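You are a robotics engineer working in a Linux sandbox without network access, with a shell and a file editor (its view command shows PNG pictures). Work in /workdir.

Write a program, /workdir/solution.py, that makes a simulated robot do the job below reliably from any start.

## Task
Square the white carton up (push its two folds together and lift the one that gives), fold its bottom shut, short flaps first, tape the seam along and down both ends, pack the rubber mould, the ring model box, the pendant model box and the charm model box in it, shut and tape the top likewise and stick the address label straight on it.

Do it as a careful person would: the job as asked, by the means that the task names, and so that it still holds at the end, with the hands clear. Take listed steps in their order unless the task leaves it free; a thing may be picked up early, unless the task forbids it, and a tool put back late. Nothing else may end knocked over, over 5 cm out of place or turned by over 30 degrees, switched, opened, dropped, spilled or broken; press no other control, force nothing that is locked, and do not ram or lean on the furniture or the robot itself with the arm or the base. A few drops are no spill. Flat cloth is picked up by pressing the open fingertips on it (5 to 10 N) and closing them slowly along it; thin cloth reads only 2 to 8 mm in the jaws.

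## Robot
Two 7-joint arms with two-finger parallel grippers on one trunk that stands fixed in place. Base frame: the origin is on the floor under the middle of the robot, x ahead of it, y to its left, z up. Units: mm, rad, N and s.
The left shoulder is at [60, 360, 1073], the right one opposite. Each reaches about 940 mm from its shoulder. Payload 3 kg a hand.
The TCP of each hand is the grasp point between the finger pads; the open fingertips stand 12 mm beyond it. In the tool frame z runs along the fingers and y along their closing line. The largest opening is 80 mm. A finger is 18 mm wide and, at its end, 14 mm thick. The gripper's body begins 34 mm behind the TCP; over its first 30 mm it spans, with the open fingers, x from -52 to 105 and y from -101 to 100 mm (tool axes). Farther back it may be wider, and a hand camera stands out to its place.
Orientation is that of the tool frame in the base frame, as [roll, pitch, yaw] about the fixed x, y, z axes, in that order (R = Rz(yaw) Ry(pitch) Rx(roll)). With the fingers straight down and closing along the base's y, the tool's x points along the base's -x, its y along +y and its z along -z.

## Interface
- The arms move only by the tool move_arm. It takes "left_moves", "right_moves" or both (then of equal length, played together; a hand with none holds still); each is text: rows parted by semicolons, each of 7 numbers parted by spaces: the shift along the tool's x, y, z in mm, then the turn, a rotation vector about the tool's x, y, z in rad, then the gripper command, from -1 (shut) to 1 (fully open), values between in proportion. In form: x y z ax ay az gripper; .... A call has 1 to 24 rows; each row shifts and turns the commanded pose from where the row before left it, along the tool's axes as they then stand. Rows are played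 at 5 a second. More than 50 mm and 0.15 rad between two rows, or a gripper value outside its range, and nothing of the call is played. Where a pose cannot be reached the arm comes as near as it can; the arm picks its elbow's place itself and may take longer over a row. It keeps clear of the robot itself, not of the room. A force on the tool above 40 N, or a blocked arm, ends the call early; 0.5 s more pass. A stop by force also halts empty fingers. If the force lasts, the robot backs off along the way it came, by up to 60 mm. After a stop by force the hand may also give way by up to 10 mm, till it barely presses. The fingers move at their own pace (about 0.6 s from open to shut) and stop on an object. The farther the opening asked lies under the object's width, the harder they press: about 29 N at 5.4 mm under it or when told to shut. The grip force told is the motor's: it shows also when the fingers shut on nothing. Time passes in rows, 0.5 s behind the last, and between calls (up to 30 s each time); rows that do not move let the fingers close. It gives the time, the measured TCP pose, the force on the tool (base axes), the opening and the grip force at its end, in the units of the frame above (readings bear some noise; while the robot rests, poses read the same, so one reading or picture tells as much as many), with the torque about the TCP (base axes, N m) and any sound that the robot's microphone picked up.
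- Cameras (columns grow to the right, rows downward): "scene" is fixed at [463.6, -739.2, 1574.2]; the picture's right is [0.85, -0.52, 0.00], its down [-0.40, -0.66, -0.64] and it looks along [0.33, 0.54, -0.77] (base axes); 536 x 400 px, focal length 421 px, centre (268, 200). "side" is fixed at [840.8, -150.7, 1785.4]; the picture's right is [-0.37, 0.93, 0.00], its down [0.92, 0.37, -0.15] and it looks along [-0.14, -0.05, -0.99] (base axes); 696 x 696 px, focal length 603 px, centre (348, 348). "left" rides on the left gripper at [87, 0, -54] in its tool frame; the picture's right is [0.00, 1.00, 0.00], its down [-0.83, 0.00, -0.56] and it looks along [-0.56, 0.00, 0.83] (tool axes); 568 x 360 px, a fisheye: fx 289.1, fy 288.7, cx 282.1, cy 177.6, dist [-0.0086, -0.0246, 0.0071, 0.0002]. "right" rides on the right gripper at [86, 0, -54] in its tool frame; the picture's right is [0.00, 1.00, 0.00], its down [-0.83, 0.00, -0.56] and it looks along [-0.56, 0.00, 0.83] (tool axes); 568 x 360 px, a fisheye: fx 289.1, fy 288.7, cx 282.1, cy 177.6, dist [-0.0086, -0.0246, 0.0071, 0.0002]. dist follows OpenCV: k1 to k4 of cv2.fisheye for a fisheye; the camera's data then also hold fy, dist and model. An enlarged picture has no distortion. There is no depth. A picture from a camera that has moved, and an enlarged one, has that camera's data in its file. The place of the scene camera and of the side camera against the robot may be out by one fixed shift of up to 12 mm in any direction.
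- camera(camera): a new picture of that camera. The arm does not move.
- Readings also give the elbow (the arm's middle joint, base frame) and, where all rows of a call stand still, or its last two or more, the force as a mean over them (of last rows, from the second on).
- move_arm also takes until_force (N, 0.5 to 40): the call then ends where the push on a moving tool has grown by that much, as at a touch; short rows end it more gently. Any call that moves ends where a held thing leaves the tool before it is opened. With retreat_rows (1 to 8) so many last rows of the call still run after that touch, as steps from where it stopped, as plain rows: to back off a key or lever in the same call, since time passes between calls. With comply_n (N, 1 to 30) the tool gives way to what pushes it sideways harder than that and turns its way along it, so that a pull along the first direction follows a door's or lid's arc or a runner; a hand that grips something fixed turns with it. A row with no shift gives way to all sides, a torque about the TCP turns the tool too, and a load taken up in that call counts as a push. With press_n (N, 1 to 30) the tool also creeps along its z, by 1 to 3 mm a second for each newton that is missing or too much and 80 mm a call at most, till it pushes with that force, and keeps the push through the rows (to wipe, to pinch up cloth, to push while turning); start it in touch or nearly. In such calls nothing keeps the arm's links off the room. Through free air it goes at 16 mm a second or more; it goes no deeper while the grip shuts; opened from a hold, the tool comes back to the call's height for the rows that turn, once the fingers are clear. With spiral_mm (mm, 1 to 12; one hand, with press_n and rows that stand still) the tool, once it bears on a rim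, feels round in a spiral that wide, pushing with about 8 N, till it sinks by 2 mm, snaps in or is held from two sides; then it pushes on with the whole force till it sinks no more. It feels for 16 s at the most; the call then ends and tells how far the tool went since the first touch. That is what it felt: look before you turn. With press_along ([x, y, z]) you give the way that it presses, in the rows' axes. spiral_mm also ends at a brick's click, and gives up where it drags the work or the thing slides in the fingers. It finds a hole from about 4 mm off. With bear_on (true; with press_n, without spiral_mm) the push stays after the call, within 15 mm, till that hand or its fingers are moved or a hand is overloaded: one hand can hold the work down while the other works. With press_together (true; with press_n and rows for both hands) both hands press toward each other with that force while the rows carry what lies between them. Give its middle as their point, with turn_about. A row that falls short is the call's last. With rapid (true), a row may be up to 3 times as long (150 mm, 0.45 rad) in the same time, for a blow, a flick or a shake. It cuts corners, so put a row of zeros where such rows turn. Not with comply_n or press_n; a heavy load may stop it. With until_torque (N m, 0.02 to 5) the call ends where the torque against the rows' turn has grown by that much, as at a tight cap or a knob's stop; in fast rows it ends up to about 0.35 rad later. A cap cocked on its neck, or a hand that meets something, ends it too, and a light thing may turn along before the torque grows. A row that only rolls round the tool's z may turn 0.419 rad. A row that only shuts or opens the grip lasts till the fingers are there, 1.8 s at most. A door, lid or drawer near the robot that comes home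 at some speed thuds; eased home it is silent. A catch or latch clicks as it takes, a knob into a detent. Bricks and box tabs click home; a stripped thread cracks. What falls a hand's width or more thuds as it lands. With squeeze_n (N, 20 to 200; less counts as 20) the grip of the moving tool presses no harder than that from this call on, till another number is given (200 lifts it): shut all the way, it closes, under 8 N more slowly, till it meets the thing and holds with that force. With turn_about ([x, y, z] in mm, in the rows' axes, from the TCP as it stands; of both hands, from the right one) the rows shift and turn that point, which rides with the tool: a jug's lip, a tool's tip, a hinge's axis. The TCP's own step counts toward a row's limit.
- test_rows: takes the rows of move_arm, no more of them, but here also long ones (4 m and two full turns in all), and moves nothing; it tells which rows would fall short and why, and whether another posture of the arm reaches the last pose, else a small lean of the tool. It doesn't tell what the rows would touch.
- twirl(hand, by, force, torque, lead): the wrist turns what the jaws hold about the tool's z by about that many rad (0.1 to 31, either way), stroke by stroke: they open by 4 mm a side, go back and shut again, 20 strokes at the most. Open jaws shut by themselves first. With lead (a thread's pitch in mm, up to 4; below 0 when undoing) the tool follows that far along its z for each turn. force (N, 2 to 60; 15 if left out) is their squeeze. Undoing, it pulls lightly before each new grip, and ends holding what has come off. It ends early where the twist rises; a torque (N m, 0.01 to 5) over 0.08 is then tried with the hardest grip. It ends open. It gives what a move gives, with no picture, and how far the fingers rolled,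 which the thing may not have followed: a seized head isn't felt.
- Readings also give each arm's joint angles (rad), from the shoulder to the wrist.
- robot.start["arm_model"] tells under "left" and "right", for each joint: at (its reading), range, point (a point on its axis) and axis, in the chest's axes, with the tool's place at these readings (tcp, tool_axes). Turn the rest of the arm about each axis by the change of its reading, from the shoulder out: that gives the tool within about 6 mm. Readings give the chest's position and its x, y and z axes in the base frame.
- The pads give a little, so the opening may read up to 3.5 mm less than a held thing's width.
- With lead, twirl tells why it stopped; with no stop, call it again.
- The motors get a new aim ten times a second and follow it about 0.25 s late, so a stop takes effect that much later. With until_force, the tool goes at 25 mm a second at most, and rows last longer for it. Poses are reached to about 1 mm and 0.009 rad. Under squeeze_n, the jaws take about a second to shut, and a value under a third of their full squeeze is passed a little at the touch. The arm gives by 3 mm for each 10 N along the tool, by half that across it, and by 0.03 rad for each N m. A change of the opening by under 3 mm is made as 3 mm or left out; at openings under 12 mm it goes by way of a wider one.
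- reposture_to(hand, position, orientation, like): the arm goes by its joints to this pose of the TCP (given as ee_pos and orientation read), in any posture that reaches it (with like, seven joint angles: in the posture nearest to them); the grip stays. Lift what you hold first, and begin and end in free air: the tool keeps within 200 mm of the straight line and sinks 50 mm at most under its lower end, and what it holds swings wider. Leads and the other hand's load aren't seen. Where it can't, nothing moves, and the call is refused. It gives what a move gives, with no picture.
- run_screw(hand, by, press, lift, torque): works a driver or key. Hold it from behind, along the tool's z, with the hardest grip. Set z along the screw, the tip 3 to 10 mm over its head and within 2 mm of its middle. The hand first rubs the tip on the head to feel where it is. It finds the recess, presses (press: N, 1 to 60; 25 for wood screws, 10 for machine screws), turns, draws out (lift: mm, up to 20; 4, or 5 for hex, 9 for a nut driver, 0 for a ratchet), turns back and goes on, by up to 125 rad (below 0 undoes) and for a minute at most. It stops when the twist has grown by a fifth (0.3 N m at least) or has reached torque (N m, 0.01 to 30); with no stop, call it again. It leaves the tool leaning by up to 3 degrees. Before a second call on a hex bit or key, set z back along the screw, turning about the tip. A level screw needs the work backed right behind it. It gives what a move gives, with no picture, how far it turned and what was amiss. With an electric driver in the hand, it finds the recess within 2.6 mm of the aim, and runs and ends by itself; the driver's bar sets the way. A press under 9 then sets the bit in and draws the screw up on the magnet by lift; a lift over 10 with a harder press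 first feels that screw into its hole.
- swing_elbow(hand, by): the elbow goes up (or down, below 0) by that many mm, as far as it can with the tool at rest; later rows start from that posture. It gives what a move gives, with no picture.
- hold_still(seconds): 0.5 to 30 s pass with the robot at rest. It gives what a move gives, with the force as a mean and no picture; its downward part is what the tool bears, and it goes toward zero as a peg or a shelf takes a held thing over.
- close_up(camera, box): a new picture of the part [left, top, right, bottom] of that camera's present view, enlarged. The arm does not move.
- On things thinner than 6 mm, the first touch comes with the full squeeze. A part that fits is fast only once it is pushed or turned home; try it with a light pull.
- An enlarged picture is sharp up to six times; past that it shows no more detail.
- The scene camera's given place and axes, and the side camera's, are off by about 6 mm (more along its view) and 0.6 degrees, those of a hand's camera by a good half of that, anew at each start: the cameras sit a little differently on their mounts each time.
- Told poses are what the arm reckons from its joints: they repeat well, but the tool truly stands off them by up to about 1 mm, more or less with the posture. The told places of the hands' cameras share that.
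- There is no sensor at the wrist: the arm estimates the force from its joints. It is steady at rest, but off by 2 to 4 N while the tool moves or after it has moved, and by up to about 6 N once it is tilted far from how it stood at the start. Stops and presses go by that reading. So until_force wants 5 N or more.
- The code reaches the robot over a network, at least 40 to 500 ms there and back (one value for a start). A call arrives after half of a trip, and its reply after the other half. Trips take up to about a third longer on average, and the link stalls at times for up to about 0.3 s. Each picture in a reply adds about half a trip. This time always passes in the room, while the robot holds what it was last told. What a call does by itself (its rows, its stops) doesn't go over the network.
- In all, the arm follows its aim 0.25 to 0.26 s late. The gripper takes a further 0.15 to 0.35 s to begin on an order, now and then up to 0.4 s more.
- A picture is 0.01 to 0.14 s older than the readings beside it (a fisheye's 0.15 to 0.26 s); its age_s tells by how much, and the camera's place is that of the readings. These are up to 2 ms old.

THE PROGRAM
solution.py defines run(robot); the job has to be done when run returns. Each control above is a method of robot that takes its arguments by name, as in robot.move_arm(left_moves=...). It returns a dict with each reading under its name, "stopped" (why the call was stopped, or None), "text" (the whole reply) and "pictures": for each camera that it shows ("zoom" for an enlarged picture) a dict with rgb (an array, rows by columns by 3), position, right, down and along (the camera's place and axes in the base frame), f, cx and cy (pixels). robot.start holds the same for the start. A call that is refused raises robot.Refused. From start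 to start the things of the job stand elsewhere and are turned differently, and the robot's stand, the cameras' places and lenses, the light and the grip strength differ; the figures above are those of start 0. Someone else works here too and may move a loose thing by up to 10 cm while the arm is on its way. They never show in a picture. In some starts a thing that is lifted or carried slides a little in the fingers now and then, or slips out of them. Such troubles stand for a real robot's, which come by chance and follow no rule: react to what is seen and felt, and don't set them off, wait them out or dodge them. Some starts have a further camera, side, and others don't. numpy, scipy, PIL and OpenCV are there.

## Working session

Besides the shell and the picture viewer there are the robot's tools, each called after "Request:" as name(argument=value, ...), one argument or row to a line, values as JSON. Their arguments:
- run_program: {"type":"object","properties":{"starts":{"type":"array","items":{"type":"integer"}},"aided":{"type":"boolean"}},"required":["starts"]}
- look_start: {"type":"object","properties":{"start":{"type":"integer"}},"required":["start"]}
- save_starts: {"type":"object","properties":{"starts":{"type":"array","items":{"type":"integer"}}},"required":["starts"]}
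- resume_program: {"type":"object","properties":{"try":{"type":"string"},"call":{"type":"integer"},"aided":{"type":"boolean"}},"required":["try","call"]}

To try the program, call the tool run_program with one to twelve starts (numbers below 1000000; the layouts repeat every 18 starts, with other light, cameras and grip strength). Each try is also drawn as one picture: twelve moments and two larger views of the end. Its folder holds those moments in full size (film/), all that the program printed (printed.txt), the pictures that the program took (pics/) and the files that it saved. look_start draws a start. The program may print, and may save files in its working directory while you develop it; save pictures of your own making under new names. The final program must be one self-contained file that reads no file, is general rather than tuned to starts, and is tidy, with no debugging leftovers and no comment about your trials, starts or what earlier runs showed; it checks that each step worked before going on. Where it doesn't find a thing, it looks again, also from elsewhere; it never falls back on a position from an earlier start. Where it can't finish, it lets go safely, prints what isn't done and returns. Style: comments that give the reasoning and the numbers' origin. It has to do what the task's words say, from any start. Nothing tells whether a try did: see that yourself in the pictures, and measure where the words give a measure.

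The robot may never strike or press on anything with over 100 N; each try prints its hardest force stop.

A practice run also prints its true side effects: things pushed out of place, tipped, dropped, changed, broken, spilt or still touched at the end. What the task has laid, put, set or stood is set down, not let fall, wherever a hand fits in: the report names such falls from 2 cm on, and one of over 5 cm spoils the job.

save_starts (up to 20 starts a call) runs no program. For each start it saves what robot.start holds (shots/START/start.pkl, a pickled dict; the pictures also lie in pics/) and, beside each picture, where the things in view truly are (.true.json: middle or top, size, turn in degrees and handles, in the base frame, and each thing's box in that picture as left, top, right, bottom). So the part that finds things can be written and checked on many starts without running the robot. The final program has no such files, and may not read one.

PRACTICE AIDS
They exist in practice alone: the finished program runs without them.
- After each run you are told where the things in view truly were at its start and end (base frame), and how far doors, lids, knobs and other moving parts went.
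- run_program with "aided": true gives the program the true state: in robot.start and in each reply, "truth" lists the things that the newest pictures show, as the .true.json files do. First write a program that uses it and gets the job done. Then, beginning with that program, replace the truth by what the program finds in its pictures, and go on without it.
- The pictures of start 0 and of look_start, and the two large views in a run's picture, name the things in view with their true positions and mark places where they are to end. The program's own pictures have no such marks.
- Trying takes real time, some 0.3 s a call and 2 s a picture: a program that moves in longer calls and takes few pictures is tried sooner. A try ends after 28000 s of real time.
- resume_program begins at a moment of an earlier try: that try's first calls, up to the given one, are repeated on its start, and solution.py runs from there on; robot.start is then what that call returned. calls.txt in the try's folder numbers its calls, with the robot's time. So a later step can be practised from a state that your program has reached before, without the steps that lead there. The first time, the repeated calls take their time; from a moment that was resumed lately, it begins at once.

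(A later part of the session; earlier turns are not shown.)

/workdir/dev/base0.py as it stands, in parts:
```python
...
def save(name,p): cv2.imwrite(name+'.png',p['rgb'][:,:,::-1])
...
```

View /workdir/tmp/m.png

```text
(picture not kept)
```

```bash
cd /workdir && cat src/g_job.py | sed -n 1,340p
```

```text
# ---------------------------------------------------------------- the job

def close(a, b, mm, degrees):
    return max(a.gap(b) / (mm, np.radians(degrees))) < 1


def check(worked, complaint):
    if not worked:
        raise Trouble(complaint)


class Job:
    """The steps of the job. Each begins from what it sees, so it can be tried again after trouble."""

    def __init__(self, robot):
        self.rig = Rig(robot)
        self.eyes = Eyes(self.rig)
        self.planner = Planner(self.rig, self.eyes)
        self.work = self.site = None    # what the carton was last placed for, and where
        self.held = {}                  # for a laden hand, the thing's name and the grasp on it
        self.homeless = []              # the goods for which there is no other place just now
        self.jammed = False             # whether a short flap would not pass the long ones
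        self.strips = 0                 # how many ends are taped
        self.used = []                  # the goods once packed, the feeder once empty
        self.steps = [("find the things", self.eyes.survey),
                      ("square the carton up", self.erect),
                      ("stand the carton bottom up", self.stand_up),
                      ("fold the bottom shut", self.fold),
                      ("tape the bottom", lambda: self.tape(1, FLIPPING)),
                      ("turn the carton over", self.turn_over),
                      *[("pack the " + name, lambda name=name: self.pack(name)) for name in GOODS],
                      ("fold the top shut", self.fold),
                      ("tape the top", lambda: self.tape(2, ADDRESSING)),
                      ("stick the label on", self.address)]

    @property
    def carton(self):
        return self.eyes.places["carton"]

    def loose(self):
        return [name for name in GOODS if name not in self.used]

    # ------------------------------------------------------------ keeping track

    def review(self):
        """Looks at all the things again, as they may have been moved or have slipped from a hand."""
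        eyes = self.eyes
        for name in THINGS:
            if name in self.loose() and name not in self.rig.room and eyes.sees_packed(name):
                self.used.append(name)
            if name not in self.used:
                hand = "right" if name in ("carton", "gun") else "left"
                self.rig.park(OTHER[hand])
                # What the carton hides just now is sought again when its turn comes.
                with suppress(*[Trouble] * (name != "carton")):
                    eyes.find(name, hand, [])
                    if name in GOODS and name in eyes.lifted:
                        eyes.find_face(name, hand)

    def confirm(self, pictures):
        """Measures the carton afresh; the work planned only holds if it is about where it was."""
        expected = self.carton
        seen = self.eyes.recognise("carton", pictures)
        check(seen and close(expected, seen, 25, 8), "the carton is not as expected")
        return pictures

    def take_stand(self, paths, opening):
        """Brings hands to the starts of their paths on the carton, the nearer one first."""
        for hand in sorted(paths, key=lambda hand: norm(self.rig.aim[hand].p - self.carton.p)):
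            self.rig.grip(hand, opening)
            self.rig.travel(hand, self.carton @ sparse(paths[hand]))

    def hover(self, hand, name, grasps, onward=lambda grasp: []):
        """Brings a hand over the best of some grasps() on a thing; gives it in the thing's frame.

        Things may be moved while the arm is on its way, so the hand stops short, where its
        camera sees the whole thing, and seeks it again.
        """
        self.rig.park(OTHER[hand])
        for _ in range(4):
            place = self.eyes.places[name]
            paths = [place @ [before(grasp), grasp] + onward(grasp) for grasp in grasps()]
            check(paths, "there is no room to grasp the %s" % name)
            grasp = place.inverse() @ self.rig.travel(hand, *paths)[1]
            seen = self.eyes.recognise(name, [self.eyes.shoot(hand)])
            if seen and close(place, seen, 10, 8):
                self.rig.go(hand, [seen @ grasp + z * Z for z in (80, 35)], step=20)
                return grasp
            if not seen:
                self.eyes.find(name, hand, [])
        raise Trouble("the %s does not stay in one place" % name)

    def withdraw(self):
        """Takes both hands off the work, and sets down what they still hold."""
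        rig, eyes, self.site = self.rig, self.eyes, None
        rig.note(rig.robot.hold_still(seconds=2))       # jaws that have lost their load need that to shut
        for hand in HANDS:
            if hand in self.held and rig.opening(hand) < 10:
                del self.held[hand]
                rig.load[hand] = None
            if rig.load[hand] is None:
                rig.grip(hand, max(rig.jaws[hand], 40))
        low = [hand for hand in HANDS if eyes.top and rig.aim[hand].p[2] < eyes.top + 240]
        if low:
            # Level hands may have the carton between them, so they draw back before they rise.
            clear = {hand: rig.aim[hand].back(20 * (rig.aim[hand].R[2, 2] > -0.3)) for hand in low}
            rig.move({hand: [pose, pose + (eyes.top + 250 - pose.p[2]) * Z] for hand, pose in clear.items()}, step=10)
        for hand, (name, grasp) in list(self.held.items()):
            rig.park(OTHER[hand])
            self.put(hand, name, grasp, [eyes.places[name]])

    # ------------------------------------------------------------ moving things about

    def bring(self, *works):
        """Slides the carton to a place that suits some work, and clears the goods from there."""
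        placed = self.site and self.work in works and close(self.carton, self.site, 25, 8)
        if self.site and not placed:
            self.review()
        shape = self.carton.inverse() @ self.rig.room["carton"]
        stuck = [name for name in self.loose() if name in self.homeless or not self.grasps("left", name)]
        if not placed:
            self.work, self.site = self.planner.site(self.carton, shape, works, stuck)
        work = self.work

        def easy():
            return self.planner.ease([self.carton], shape, work, np.ones(1), 0.12)

        site = self.carton if placed and easy() else self.site
        needed = carried(site.p, site.R, np.vstack([filled(shape), work.balls])) + (0, 0, 0, work.berth - 4)
        for _ in range(10):
            way = self.planner.slide(self.carton, site, shape, stuck)
            swept = np.vstack([needed, *carried(*stacked(way), filled(shape))])
            for name in self.loose():
                if name not in stuck and clearance(swept, self.rig.room[name]) < 4:
                    self.set_aside(name, swept)
            if close(self.carton, site, 4, 2) or close(self.carton, site, 8, 4) and easy():
                self.homeless = []
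                return
            self.drag(way)
        raise Trouble("the carton does not follow the hand")

    def drag(self, way):
        """Slides the carton by an upright flap, or else by bearing on it."""
        rig, eyes = self.rig, self.eyes
        pinch = eyes.skew and pinching(eyes.upper)
        grasps = pinch or (dragging(LID)[1::2] if eyes.skew else dragging(12))      # a pad on each long flap
        rig.grip("right", 40 if pinch else 80)
        grasp = self.hover("right", "carton", lambda: grasps, lambda grasp: [pose @ grasp for pose in way])
        rig.go("right", self.carton @ grasp + 4 * Z, step=15)
        if pinch:
            rig.grip("right", 0, squeeze_n=200)
            rig.shift("right", 3 * Z)
        else:
            # A carton that stands on its flaps has them bent under by the drag of 10 N.
            rig.bear("right", 6 if eyes.lower is OPEN else 10)
        grasp = self.carton.inverse() @ rig.aim["right"]
        path = subdivide([[pose @ grasp for pose in way]], 12, 0.05 if pinch else 0.02)[0][1:]
        if not pinch:
            # Two pads slip if they twist a carton on the spot; one that slides in circles turns freely.
            path = [pose + 10 * turn(Z, 45 * i) @ X for i, pose in enumerate(path)] + path[-1:]
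        rig.go("right", path)
        rig.grip("right", 40 if pinch else 80)
        rig.shift("right", 130 * Z)
        eyes.place("carton", way[-1])
        eyes.find("carton", "right", [eyes.shoot("right")])

    def access(self, hand, poses, *ignored):
        """The room (mm, up to 15) that an open hand has on its way to each of some grasps."""
        rig, paths = self.rig, [[before(pose), pose + 70 * Z, pose + 35 * Z, pose] for pose in poses]
        room = clearance(carried(*stacked(sum(paths, [])), OPEN_HAND), rig.obstacles("bench", *ignored))
        ease = rig.arms[hand].postures(paths, rig.obstacles(), 16)[1]
        return np.minimum(room.reshape(-1, 4).min(1), 100 * ease - 8).clip(None, 15)

    def grasps(self, hand, name, least=0):
        """The ways in which a hand can take one of the goods, best first; it is the right that packs.

        The hand's balls are some 6 mm too big, so at need the room may be as little as least.
        """
        size = self.eyes.things[name].size
        ways = holds(size, hand == "right")
        room = self.access(hand, self.eyes.places[name] @ ways, name).clip(None, 8)
        if on_edge(size) and room[:2].max() > 0:        # the two that can lay it flat
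            ways, room = ways[:2], room[:2]
        order = np.argsort(np.linspace(0, 6, len(ways)) - room)[:12]
        return [ways[i] for i in order if room[i] > np.clip(room.max() - 2, least, 0)]

    def pick(self, hand, name, grasps, opening, squeeze):
        """Lifts a thing by one of some grasps(); gives the hand's pose in the thing's frame."""
        rig, eyes = self.rig, self.eyes
        for _ in range(4):
            rig.grip(hand, opening)
            grasp = self.hover(hand, name, grasps)
            size = eyes.things[name].size
            if not rig.go(hand, eyes.places[name] @ grasp, until_force=7):
                eyes.lifted.add(name)
                rig.grip(hand, 0, squeeze_n=squeeze)
                if abs(rig.opening(hand) - size @ np.abs(grasp.R[:, 1]).round()) < 7:
                    if name in GOODS and on_edge(size) and grasp.R[2, 0] < -0.5:
                        eyes.things[name], grasp = GOODS[name], laid_flat(size, grasp)
                    self.held[hand], rig.load[hand] = (name, grasp), filled(grasp.inverse() @ eyes.things[name].bulk)
                    del rig.room[name]
                    rig.shift(hand, 130 * Z, step=25)
                    return grasp
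                rig.grip(hand, opening)
            rig.shift(hand, 130 * Z)
        raise Trouble("the %s could not be picked up" % name)

    def let_go(self, hand):
        self.rig.grip(hand, min(self.rig.opening(hand) + 14, 80))
        self.rig.load[hand] = None
        self.eyes.lifted.discard(self.held.pop(hand)[0])

    def put(self, hand, name, grasp, places):
        """Stands the held thing at the best of some places on the bench."""
        rig = self.rig
        pose = rig.travel(hand, *[[place @ grasp + z * Z for z in (110, 0)] for place in places])[1]
        rig.go(hand, pose + 40 * Z, step=25)
        rig.touch(hand, -55 * Z, 5)
        self.let_go(hand)
        self.eyes.place(name, pose @ grasp.inverse())
        rig.shift(hand, 60 * Z)
        rig.jaws[hand] = 80
        rig.go(hand, before(pose))
        self.eyes.find(name, hand, [self.eyes.shoot(hand)])

    def set_aside(self, name, swept, hand_over=False):
        """Moves one of the goods out of the way of some balls, and before it any that hem it in.

        To hand it over, it goes where the right hand can take it for packing, or the left one lay it flat first.
        """
        eyes, place = self.eyes, self.eyes.places[name]
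        for other in self.loose():
            beside = 0 < norm(eyes.places[other].p - place.p) < 150
            if beside and not self.grasps("left", name) and self.grasps("left", other):
                self.set_aside(other, [*swept, vec(*place.p, 90)])
        grasp = self.pick("left", name, lambda: self.grasps("left", name, -6), 80, 20)
        near = vec(450, 0 if hand_over else 300, 0)
        # The last margin is just more than half the diagonal of the largest of the goods.
        places = [Pose(p, turn(Z, yaw) @ place.R) for margin, stride in ((80, 3), (58, 3), (46, 2))
                  for p in eyes.free_spots(near, margin, swept)[:20 * stride:stride]
                  for yaw in (0, -45, 45, -90, 90)]
        room = self.access("left", [place @ grasp for place in places]) if places else vec(-9)
        if room.max() < 0:
            self.homeless.append(name)
            raise Trouble("the bench has no room for the %s" % name)
        if hand_over:
            size = eyes.things[name].size
            taker = "left" if on_edge(size) else "right"
            taken = sum([place @ holds(size, taker == "right")[:2] for place in places], [])
            room = np.minimum(room, self.access(taker, taken).reshape(-1, 2).max(1))
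        self.put("left", name, grasp, [places[i] for i in np.flatnonzero(room > room.max() - 2)[:8]])

    # ------------------------------------------------------------ setting the carton up

    def erect(self):
        if not self.eyes.skew:
            self.bring(ERECTING)
            self.square()
            self.lock()
        self.eyes.find("carton", "left", self.look_into_mouth())
        check(abs(self.eyes.skew - 90) < 15, "the carton does not stay square")

    def look_into_mouth(self):
        return [self.eyes.look("left", self.carton.p, self.carton.yaw + 55, 380, 45)]

    def square(self):
        """Pushes the two folds together and lifts the right one; ends with that hand holding the carton square."""
        rig, eyes = self.rig, self.eyes
        self.take_stand({hand: [beside_fold(hand, 110)] + [squaring(hand, a) for a in OPENING] for hand in HANDS}, 50)
        self.confirm([eyes.shoot(hand) for hand in HANDS])
        flat = self.carton
        rig.move({hand: flat @ [beside_fold(hand, 30), beside_fold(hand, 5)] for hand in HANDS}, step=20)
        # The left fold is only 7 mm high, so that hand feels for the bench.
        low = (rig.touch("left", -15 * Z).p - (flat @ beside_fold("left", -3)).p) * Z
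        rig.move({"left": [flat @ beside_fold("left", 0) + low, flat @ squaring("left", 0) + low],
                  "right": flat @ [beside_fold("right", 0), squaring("right", 0) + 5 * X]}, step=5)
        # Where the right hand feels the carton against the left tells its length to the millimetre.
        slack = {"left": low, "right": rig.touch("right", flat.R @ X * -15).p - (flat @ squaring("right", 0)).p}
        rig.move({hand: [flat @ squaring(hand, a) + slack[hand] for a in OPENING] for hand in HANDS}, step=4)
        rig.bear("right", 25, rig.aim["right"].R[:, 2], 40)
        eyes.lower, eyes.upper, eyes.skew = OPEN, OPEN, 90
        lying = eyes.place("carton", flat @ LYING)
        rig.go("left", [rig.aim["left"] + lying.R @ by for by in (vec(-15, 0, 0), vec(-40, 20, 0))], step=8)
        rig.shift("left", 180 * Z)

    def lock(self):
        """Folds one short flap in, which keeps the walls from springing back; it only fits a square carton."""
        rig, eyes = self.rig, self.eyes
        for _ in range(6):
            pictures = self.look_into_mouth()
            if not eyes.recognise("carton", pictures):
                pictures = [eyes.look("left", self.carton.p, self.carton.yaw + 20, 420, 35)]
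                check(eyes.recognise("carton", pictures), "the carton did not open")
            if eyes.flap(2, pictures) > 35:
                break
            if abs(eyes.skew - 90) > 1.5:
                rig.shift("right", -WIDTH * cos(eyes.skew) * self.carton.R[:, 0], step=3)
                continue
            rig.grip("left", 0)
            path = rig.travel("left", self.carton @ locking())
            rig.go("left", path[1], step=25)
            rig.go("left", path[2:], step=6)
            rig.go("left", path[::-1], step=25)
            eyes.expect(2, 52)
        rig.go("right", [rig.aim["right"] + self.carton.R @ by for by in (vec(6, 10, 0), vec(40, 40, 0))], step=5)
        rig.shift("right", 100 * Z)

    def roll(self, axis, angle, shape, grasp):
        """Turns the carton between both hands; gives the pose in which that leaves it."""
        rig, carton = self.rig, self.carton
        axis = carton.R @ axis
        approach, carry, retreat = ({hand: rolling(hand, carton, axis, angle, shape, grasp)[k] for hand in HANDS}
                                    for k in range(3))
        self.take_stand({hand: carton.inverse() @ (approach[hand] + carry[hand] + retreat[hand]) for hand in HANDS}, 40)
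        check(not rig.move({hand: approach[hand][:2] for hand in HANDS}, until_force=12),
              "a hand met something beside the carton")
        idle = (rig.force("left") - rig.force("right")) @ axis
        rig.move({hand: approach[hand][2:] for hand in HANDS}, step=4)
        check((rig.force("left") - rig.force("right")) @ axis > idle + 4, "the carton is not between the hands")
        rig.move(carry, step=15, angle=0.1)
        rig.move(retreat, step=10, angle=0.1)
        return rolled(carton, axis, angle, shape)

    def look_over(self):
        eyes = self.eyes
        eyes.find("carton", "left", [eyes.look(hand, self.carton.p, -SIDE[hand] * 50) for hand in HANDS])

    def stand_up(self):
        if self.carton.R[2, 2] < 0.5:
            self.eyes.place("carton", self.roll(*STANDING_UP))
        self.look_over()

    def turn_over(self):
        eyes = self.eyes
        if eyes.lower is OPEN:
            self.bring(FLIPPING)
            carton = self.roll(*TURNING_OVER)
            eyes.lower, eyes.upper, eyes.skew = SHUT, OPEN, 90
            eyes.place("carton", carton @ Pose(0 * Z, turn(Y, 180)))
        self.look_over()
```

```bash
cd /workdir && cat src/g_job.py | sed -n 341,670p
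```

```text
    # ------------------------------------------------------------ shutting and taping an end

    def fold(self):
        rig, eyes = self.rig, self.eyes
        self.bring(*SEALING)
        if eyes.upper[1] < FOLDED:
            self.crease()
            rig.grip("right", 80)
            gap = FLAP * (sin(eyes.upper[2]) - sin(eyes.upper[0])) / 2
            rig.go("right", self.carton @ holding_short_flaps(gap), step=12)
            self.fold_long_flap("left", 1)
        self.stand_by_flaps(1)
        if eyes.upper[3] < FOLDED:
            self.fold_long_flap("right", 3)
        self.stand_by_flaps(3)

    def crease(self):
        """Overbends the short flaps; each springs back by half, far enough in for one hand to hold both."""
        rig, eyes = self.rig, self.eyes
        for _ in range(7):
            self.take_stand({"left": sum(folding("left"), []),
                             "right": holding_short_flaps() + creasing(1) + creasing(-1)}, 70)
            pictures = self.confirm([eyes.shoot(hand) for hand in HANDS])
            angle, k = min((eyes.flap(k, pictures), k) for k in (0, 2))
            if angle > 49:
                return
            # The short flaps pass the long ones by 2 mm, which a lean of 1.6 degrees uses up.
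            if self.jammed or eyes.upper[1::2].max() > 1.6:
                self.spread()
                continue
            path = self.carton @ creasing(1 - k, angle)
            rig.grip("right", 0)
            rig.go("right", path[:2])
            self.jammed = rig.go("right", path[2:-1], step=6, until_force=28)
            check(not self.jammed, "a short flap is caught on a long one")
            rig.go("right", [path[-1], self.carton @ holding_short_flaps()[0]])
            eyes.expect(k, 58)
        raise Trouble("the short flaps do not stay in")

    def spread(self):
        """Bends both long flaps outward at once, so that each hand holds the carton against the other."""
        self.take_stand({hand: spreading(hand) for hand in HANDS}, 70)
        self.rig.move({hand: self.carton @ (spreading(hand) + spreading(hand)[::-1]) for hand in HANDS}, step=8)
        self.eyes.expect([1, 3], -6)
        self.jammed = False

    def fold_long_flap(self, hand, k):
        """Folds a long flap flat. It springs back by half, which still keeps the short flaps down."""
        rig = self.rig
        approach, first, second, back = self.carton @ list(folding(hand, self.eyes.upper[k]))
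        rig.go(hand, approach[1:-1], step=25)
        rig.go(hand, approach[-1:] + first, step=5)
        if hand == "left":
            rig.shift("right", 130 * Z, step=15)
            rig.shift("right", self.carton.R @ vec(0, -100, 40))
        rig.go(hand, second, step=8)
        rig.go(hand, back)
        self.eyes.expect([0, 2, k], (87, 87, 45))

    def stand_by_flaps(self, k):
        self.take_stand({hand: sum(folding(hand), []) for hand in HANDS}, 70)
        pictures = self.confirm([self.eyes.shoot(hand) for hand in HANDS])
        check(self.eyes.flap(k, pictures) > FOLDED, "a long flap does not stay in")

    def tape(self, strips, next_work):
        rig, eyes = self.rig, self.eyes
        if self.strips < strips:
            if "gun" in eyes.lifted:
                self.right_gun()
            self.bring(*SEALING)
            self.pick("right", "gun", lambda: [HANDLE], 60, 200)
            rig.travel("right", self.carton @ sparse(sum(taping(self.work.onward), [])),
                       beside=self.carton @ holding_long_flaps())
            self.confirm([eyes.look("left", self.carton.p + 60 * Z, self.carton.yaw - 50, 400, 55)])
            self.draw_tape()
            self.strips += 1
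            self.put("right", "gun", HANDLE, [eyes.places["gun"]])
        self.check_tape(-1, eyes.look("left", self.carton.p, self.carton.yaw - 25, 380, 50))
        # A hand only gets round to see the far wall once the carton is nearer.
        self.bring(next_work)
        rig.park("left")
        rig.travel("right", [self.carton @ PEERING])
        self.check_tape(1, eyes.shoot("right"))

    def right_gun(self):
        """A dropped gun may stand on edge or lie upside down, so that its red core doesn't show from above."""
        rig, eyes = self.rig, self.eyes
        rig.park("left")
        rig.grip("right", 80)
        for _ in range(4):
            was = eyes.places["gun"]
            pictures = [eyes.look("right", was @ (60 * X), was.yaw, 400, 10)]
            gun = eyes.find("gun", "right", pictures)
            if shown(pictures, gun @ CORE @ disc(25), "red").mean() > 0.5:
                eyes.things["gun"] = THINGS["gun"]
                eyes.lifted.discard("gun")
                return
            if close(was, gun, 30, 15):
                ways = overturning() if shown(pictures, gun @ UNDERSIDE, "red", "amber").mean() > 0.6 else tipping()
                way = rig.travel("right", *[[way[0].back(70)] + way for way in gun @ ways])[1:]
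                check(not rig.go("right", way[0], until_force=7), "the jaws do not get round the gun")
                rig.grip("right", 0, squeeze_n=20)
                rig.go("right", way, step=6)
                rig.grip("right", 80)
                rig.go("right", way[-1].back(70), step=8)
        raise Trouble("the gun does not lie on its side")

    def check_tape(self, end, picture):
        self.confirm([picture])
        if not self.eyes.taped(end, picture):
            self.strips -= 1
            raise Trouble("the tape does not run along the seam and down both ends")

    def start_tape(self, stroke):
        """Rolls up the far wall; the tape has caught there once it is heard to unwind."""
        rig, outward, clear = self.rig, self.carton.R[:, 0], self.rig.aim["right"]
        rig.sounds.clear()
        for deeper in (0, 6, 12):
            rig.go("right", [pose + -deeper * outward for pose in stroke], step=7)
            if rig.heard("rip"):
                return
            rig.go("right", [clear + 54 * Z, clear], step=7)
        raise Trouble("the tape does not catch on the carton")

    def roller_lag(self):
        """How far the carton holds the roller above where it was sent."""
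        return ((self.rig.pose("right") @ GUN_GRIP.inverse()).p - (self.rig.aim["right"] @ GUN_GRIP.inverse()).p)[2]

    def press_roller(self):
        """Shifts the gun along its length till the roller bears on the lid with 10 N; gives that shift.

        The force reading errs by as much as the tape needs to stick. The arm's give tells it
        better, 0.45 mm for each newton.
        """
        rig, shift = self.rig, 0
        if self.roller_lag() > 9:       # it may be caught on the flaps' ends; a hop frees it
            rig.go("right", [rig.aim["right"] + 24 * Z, rig.aim["right"]], step=5)
        for _ in range(3):
            missing = np.clip(4.5 - self.roller_lag(), -4, 4)
            if abs(missing) < 1:
                break
            rig.shift("right", missing * rig.aim["right"].R @ GUN_GRIP.R[0], step=3)
            shift += missing
        return shift

    def draw_tape(self):
        """One strip from the far wall to the near one, while the left hand holds the carton."""
        rig, eyes, carton, onward = self.rig, self.eyes, self.carton, self.work.onward
        ahead = carton.R[:, 0]
        slide = onward * ahead
        parts, steady = iter(carton @ taping(onward)), (carton + slide) @ steadying()
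        deeper, inward = 0, 0

        def draw(path=None, step=7):
            rig.go("right", [pose + (inward - deeper * pose.R[:, 0]) for pose in path or next(parts)], step=step)

        # The pads land wide apart, as one that caught a flap's edge would drag the carton aside.
        self.take_stand({"left": helping_to_tape(onward)}, 80)
        _, over, down = carton @ holding_long_flaps()
        rig.go("left", [over, down + 15 * Z], step=12)
        rig.jaws["left"] = 70
        rig.go("left", down, step=4)
        draw(step=20)
        self.start_tape(next(parts))
        draw()
        deeper = self.press_roller()
        draw()
        if onward:
            # The left hand drags the carton; the roller eases off, to spare it the friction.
            lifted = {"left": rig.aim["left"] + -2 * Z, "right": rig.aim["right"] + 4 * Z}
            rig.move({hand: [pose, pose + slide] for hand, pose in lifted.items()}, step=10)
            eyes.place("carton", carton + slide)
        rig.go("left", steady[:3], step=25)
        draw()
        # The carton may have lagged or been pulled back by some mm, and the roller has to clear its
        # corner. A greater jump only means that, from so near and low, one edge has passed for another.
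        eyes.expect(range(4), SHUT)
        eyes.recognise("carton", [eyes.shoot("left")])
        if not close(self.carton, carton + slide, 10, 4):
            eyes.skew = 90
            eyes.place("carton", carton + slide)
        inward = (self.carton.p - carton.p - slide) @ ahead * ahead
        rig.go("left", [pose + inward for pose in steady[3:]], step=20)
        rig.bear("left", 14)
        inward -= 5 * ahead
        draw()
        start = rig.aim["right"].p - inward
        for _ in range(3):
            if self.roller_lag() > 5:
                rig.shift("right", -5 * ahead, step=5)
        with suppress(Trouble):     # a weak grip gives way at less, but at enough for the tape
            rig.bear("right", 7, ahead, 14)
        inward = rig.aim["right"].p - start
        draw()
        rig.sounds.clear()
        for pose in next(parts):
            if not rig.heard("snap"):
                draw([pose])
        draw(step=15)
        rig.go("left", steady[:1:-1], step=25)

    # ------------------------------------------------------------ packing

    def pack(self, name):
        """Makes two stacks by turns. In the task's order each thing ends 15 mm above the other
        stack, which the camera has to clear."""
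        rig, eyes = self.rig, self.eyes
        if name in self.used:
            return
        count = list(GOODS).index(name)
        side = 1 - 2 * (count % 2)
        height, doubt = sum(thing.size[2] for thing in list(GOODS.values())[count::-2]), 14
        self.bring(FILLING)
        for _ in range(3):
            if self.grasps("right", name) and not on_edge(eyes.things[name].size):
                break
            self.set_aside(name, [], hand_over=True)
        # With something fallen in or on edge the stacks' heights are not known, and only the lid sets a limit.
        if any(each in eyes.lifted or on_edge(eyes.things[each].size) for each in [*self.used, name]):
            height, doubt = 0, SHORT_CREASE - DEEPEST - 6
        self.pick("right", name, lambda: self.grasps("right", name), 80, 20)
        check(any(self.stow(side, height, doubt, aside) for aside in (0, -4, 4)), "the hand does not fit in")
        check(eyes.sees_packed(name), "the %s is not seen in the carton" % name)
        self.used.append(name)

    def stow(self, side, height, doubt, aside):
        """Lowers the held thing onto its stack and lets go; tells whether it got there."""
        rig, eyes = self.rig, self.eyes
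        self.confirm([eyes.look("right", self.carton @ vec(0, 25 * side, 60), self.carton.yaw + 90 * side, 310, 10)])
        path = rig.travel("right", self.carton @ packing(side, height, aside))
        check(rig.opening("right") > 20, "one of the goods slipped from the hand")
        rig.go("right", path[1], step=25)
        if not rig.go("right", path[2:-1], step=5, until_force=12):
            rig.go("right", path[-1], step=5, until_force=8)
        arrived = rig.pose("right").p[2] < path[-1].p[2] + doubt
        if arrived:
            self.let_go("right")
        rig.go("right", [pose for pose in path[::-1] if pose.p[2] > rig.aim["right"].p[2]], step=15)
        return arrived

    # ------------------------------------------------------------ the label

    def address(self):
        if "feeder" not in self.used:
            self.bring(ADDRESSING)
            self.take_label()
        if self.rig.load["left"] is not None:
            self.lay_label()
        self.smooth_label()

    def take_label(self):
        rig, eyes, way = self.rig, self.eyes, OFFERED @ peeling()
        rig.grip("left", 60)
        self.hover("left", "feeder", lambda: way[:1], lambda _: eyes.places["feeder"] @ way)
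        feeder = eyes.places["feeder"]
        rig.go("left", feeder @ way[:2], step=10)
        rig.grip("left", 0, squeeze_n=200)
        rig.go("left", feeder @ way[2:], step=8)
        bare = shown([eyes.shoot("left")], feeder @ OFFERED @ brick(40, 40, 0), "dark")
        check(bare.mean() > 0.5, "the label stays on the feeder")
        rig.load["left"] = filled(boxes((-38, 38, -60, 0, 0, 100)))
        self.used.append("feeder")

    def lay_label(self):
        """The glue clings to a finger, so the right hand holds the label down while the left draws away."""
        rig, eyes = self.rig, self.eyes
        rig.travel("left", self.carton @ LABEL @ sparse(sum(labelling(), [])))
        rig.grip("right", 30)
        self.confirm([eyes.look("right", self.carton.p, self.carton.yaw + 110, 340, 40)])
        label = self.carton @ LABEL
        lay, leave = label @ labelling()
        rig.go("left", lay, step=6)
        rig.go("right", rig.travel("right", label @ dabbing(40, 30), beside=leave)[1], step=20)
        rig.bear("right", 12)
        rig.grip("left", 10)
        rig.load["left"] = None
        rig.go("left", leave, step=1.5)
        rig.shift("left", label.R @ vec(-45, 0, 45))
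        rig.shift("right", 60 * Z)

    def smooth_label(self):
        """Dabs the label down all over, as wiping would drag the carton; then checks it by its red band."""
        rig, label = self.rig, self.carton @ LABEL
        rig.park("left")
        rig.travel("right", label @ (dabbing(48) + dabbing(-48)))
        for x, opening in ((-4, 30), (-34, 30), (-50, 44), (26, 44), (42, 44)):
            down = label @ dabbing(x)[1]
            rig.jaws["right"] = opening
            rig.go("right", [down + 25 * Z, down], step=12)
            rig.bear("right", 12)
            rig.shift("right", 30 * Z)
        rig.jaws["right"] = 80
        rig.shift("right", 100 * Z)
        pictures = self.confirm([self.eyes.look("right", self.carton.p, label.yaw, 320, 25)])
        seen, share = locate(boxes((-20, -7, -33, 33, 0, 1)), self.carton @ LABEL, pictures, "red", 10)
        check(share > 0.4 and close(seen, self.carton @ LABEL, 20, 5), "the label does not lie straight on the lid")

    # ------------------------------------------------------------ seeing it through

    def attempt(self, step):
        """Tries a step up to eight times, with a fresh look round after each trouble; tells if it worked."""
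        for again in range(8):
            try:
                if again:
                    self.withdraw()
                if again and self.work:
                    self.review()
                step()
                return True
            except Exception as trouble:
                print("Trouble:", trouble)
        return False

    def leave_off(self):
        for action in (self.withdraw, lambda: self.rig.park("left"), lambda: self.rig.park("right")):
            try:
                action()
            except (Trouble, self.rig.robot.Refused) as trouble:
                print("Trouble:", trouble)


def run(robot):
    job = Job(robot)
    while job.steps and job.attempt(job.steps[0][1]):
        job.steps.pop(0)
    job.leave_off()
    print("Not done: " + "; ".join(name for name, _ in job.steps) if job.steps else "Done.")
```

```bash
cd /workdir && cat > dev/ends2.py <<'P'
import sys,glob,os
from PIL import Image, ImageDraw
runs=sorted(glob.glob('runs/%s_start*'%sys.argv[1]))
W,H=426,270
m=Image.new('RGB',(W*4,H*((len(runs)+1)//2)))
for i,r in enumerate(runs):
    fs=sorted(glob.glob(r+'/pics/*.png'),key=lambda f:int(os.path.basename(f).split('_')[0]))
    for k,f in enumerate((fs[-5],fs[-1])):
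        im=Image.open(f).convert('RGB').resize((W,H))
        ImageDraw.Draw(im).text((5,5),f[5:],fill=(255,255,0))
        m.paste(im,(W*(2*(i%2)+k),H*(i//2)))
m.save('tmp/m.png')
P
python3 dev/ends2.py 110
```

```text
(no output)
```

View /workdir/tmp/m.png

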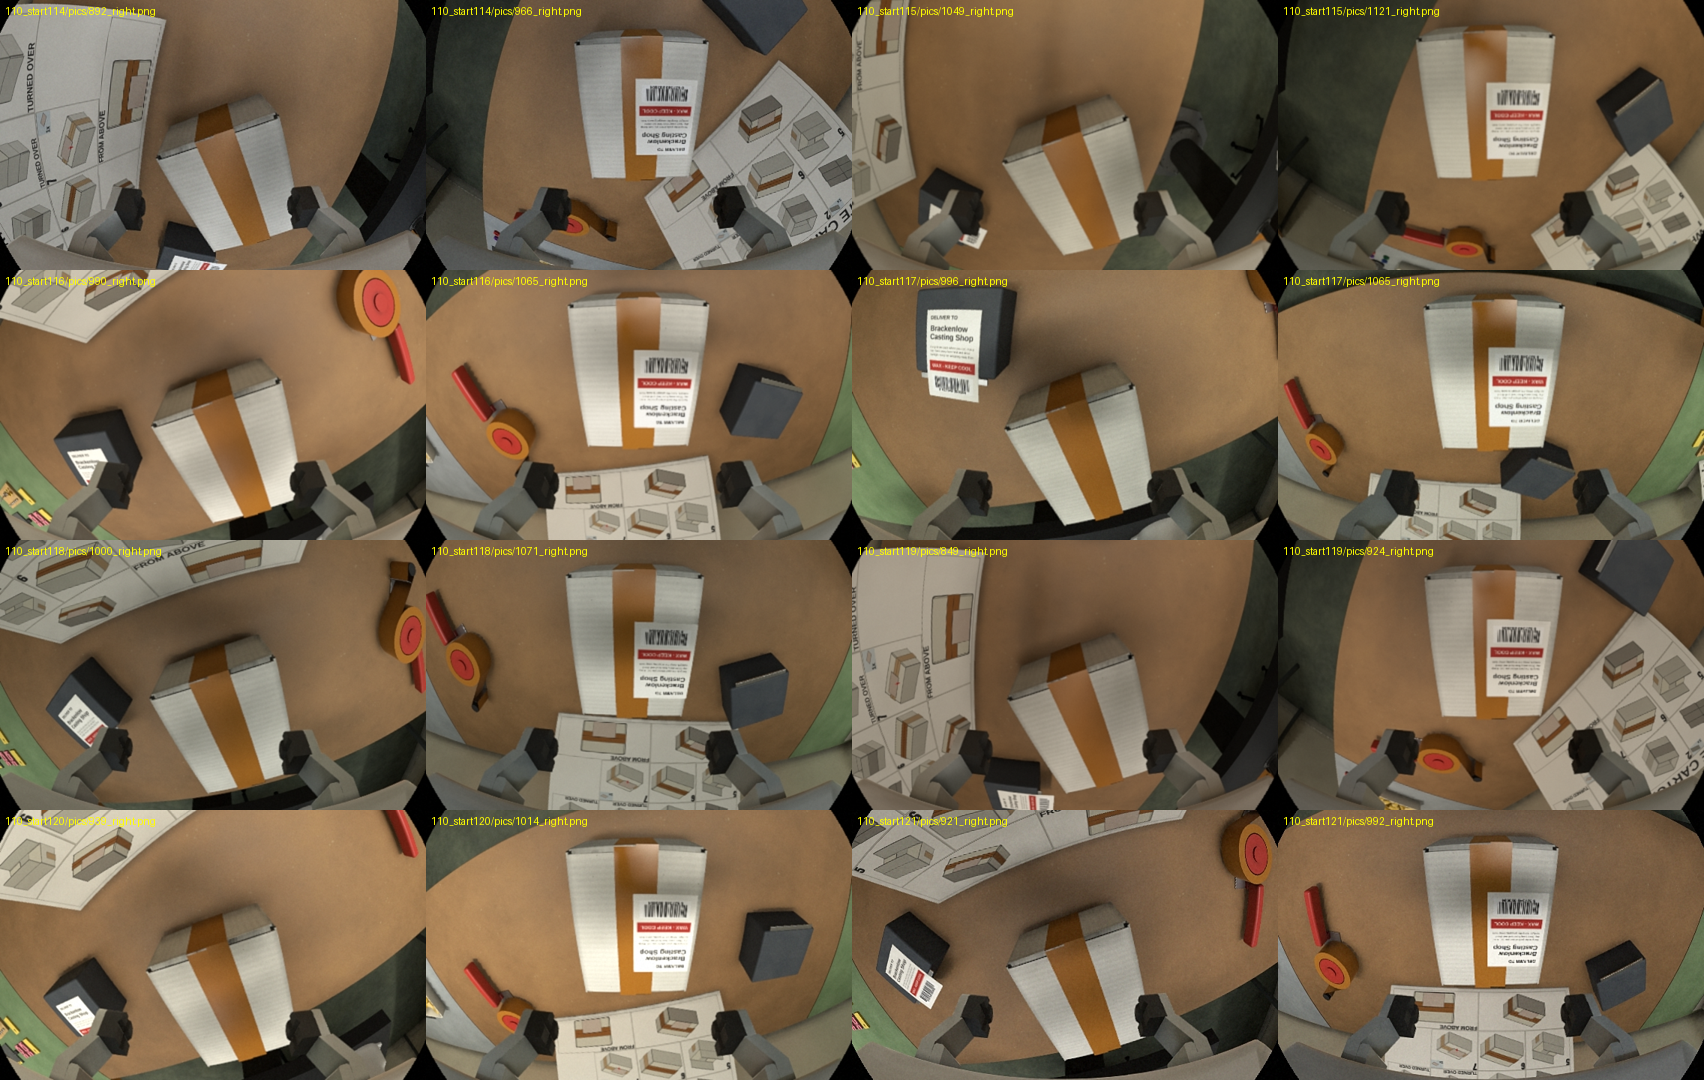

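```bash
cd /workdir; grep -n "LABEL" src/d_paths.py; for s in 115 116 117 118; do echo "== $s"; grep -n "hold_still" runs/110_start$s/calls.txt; done; head -5 runs/110_start118/calls.txt
```

```text
== 115
56:56 113.2 s hold_still
555:555 978.7 s hold_still
1059:1059 1844.3 s hold_still
== 116
267:267 547.8 s hold_still
990:990 1943.6 s hold_still
== 117
561:561 1046.8 s hold_still
1002:1002 1858.2 s hold_still
== 118
264:264 484.5 s hold_still
1004:1004 1708.0 s hold_still
1 1.6 s reposture_to
2 2.4 s move_arm
3 3.6 s reposture_to
4 4.4 s move_arm
5 4.4 s camera
```

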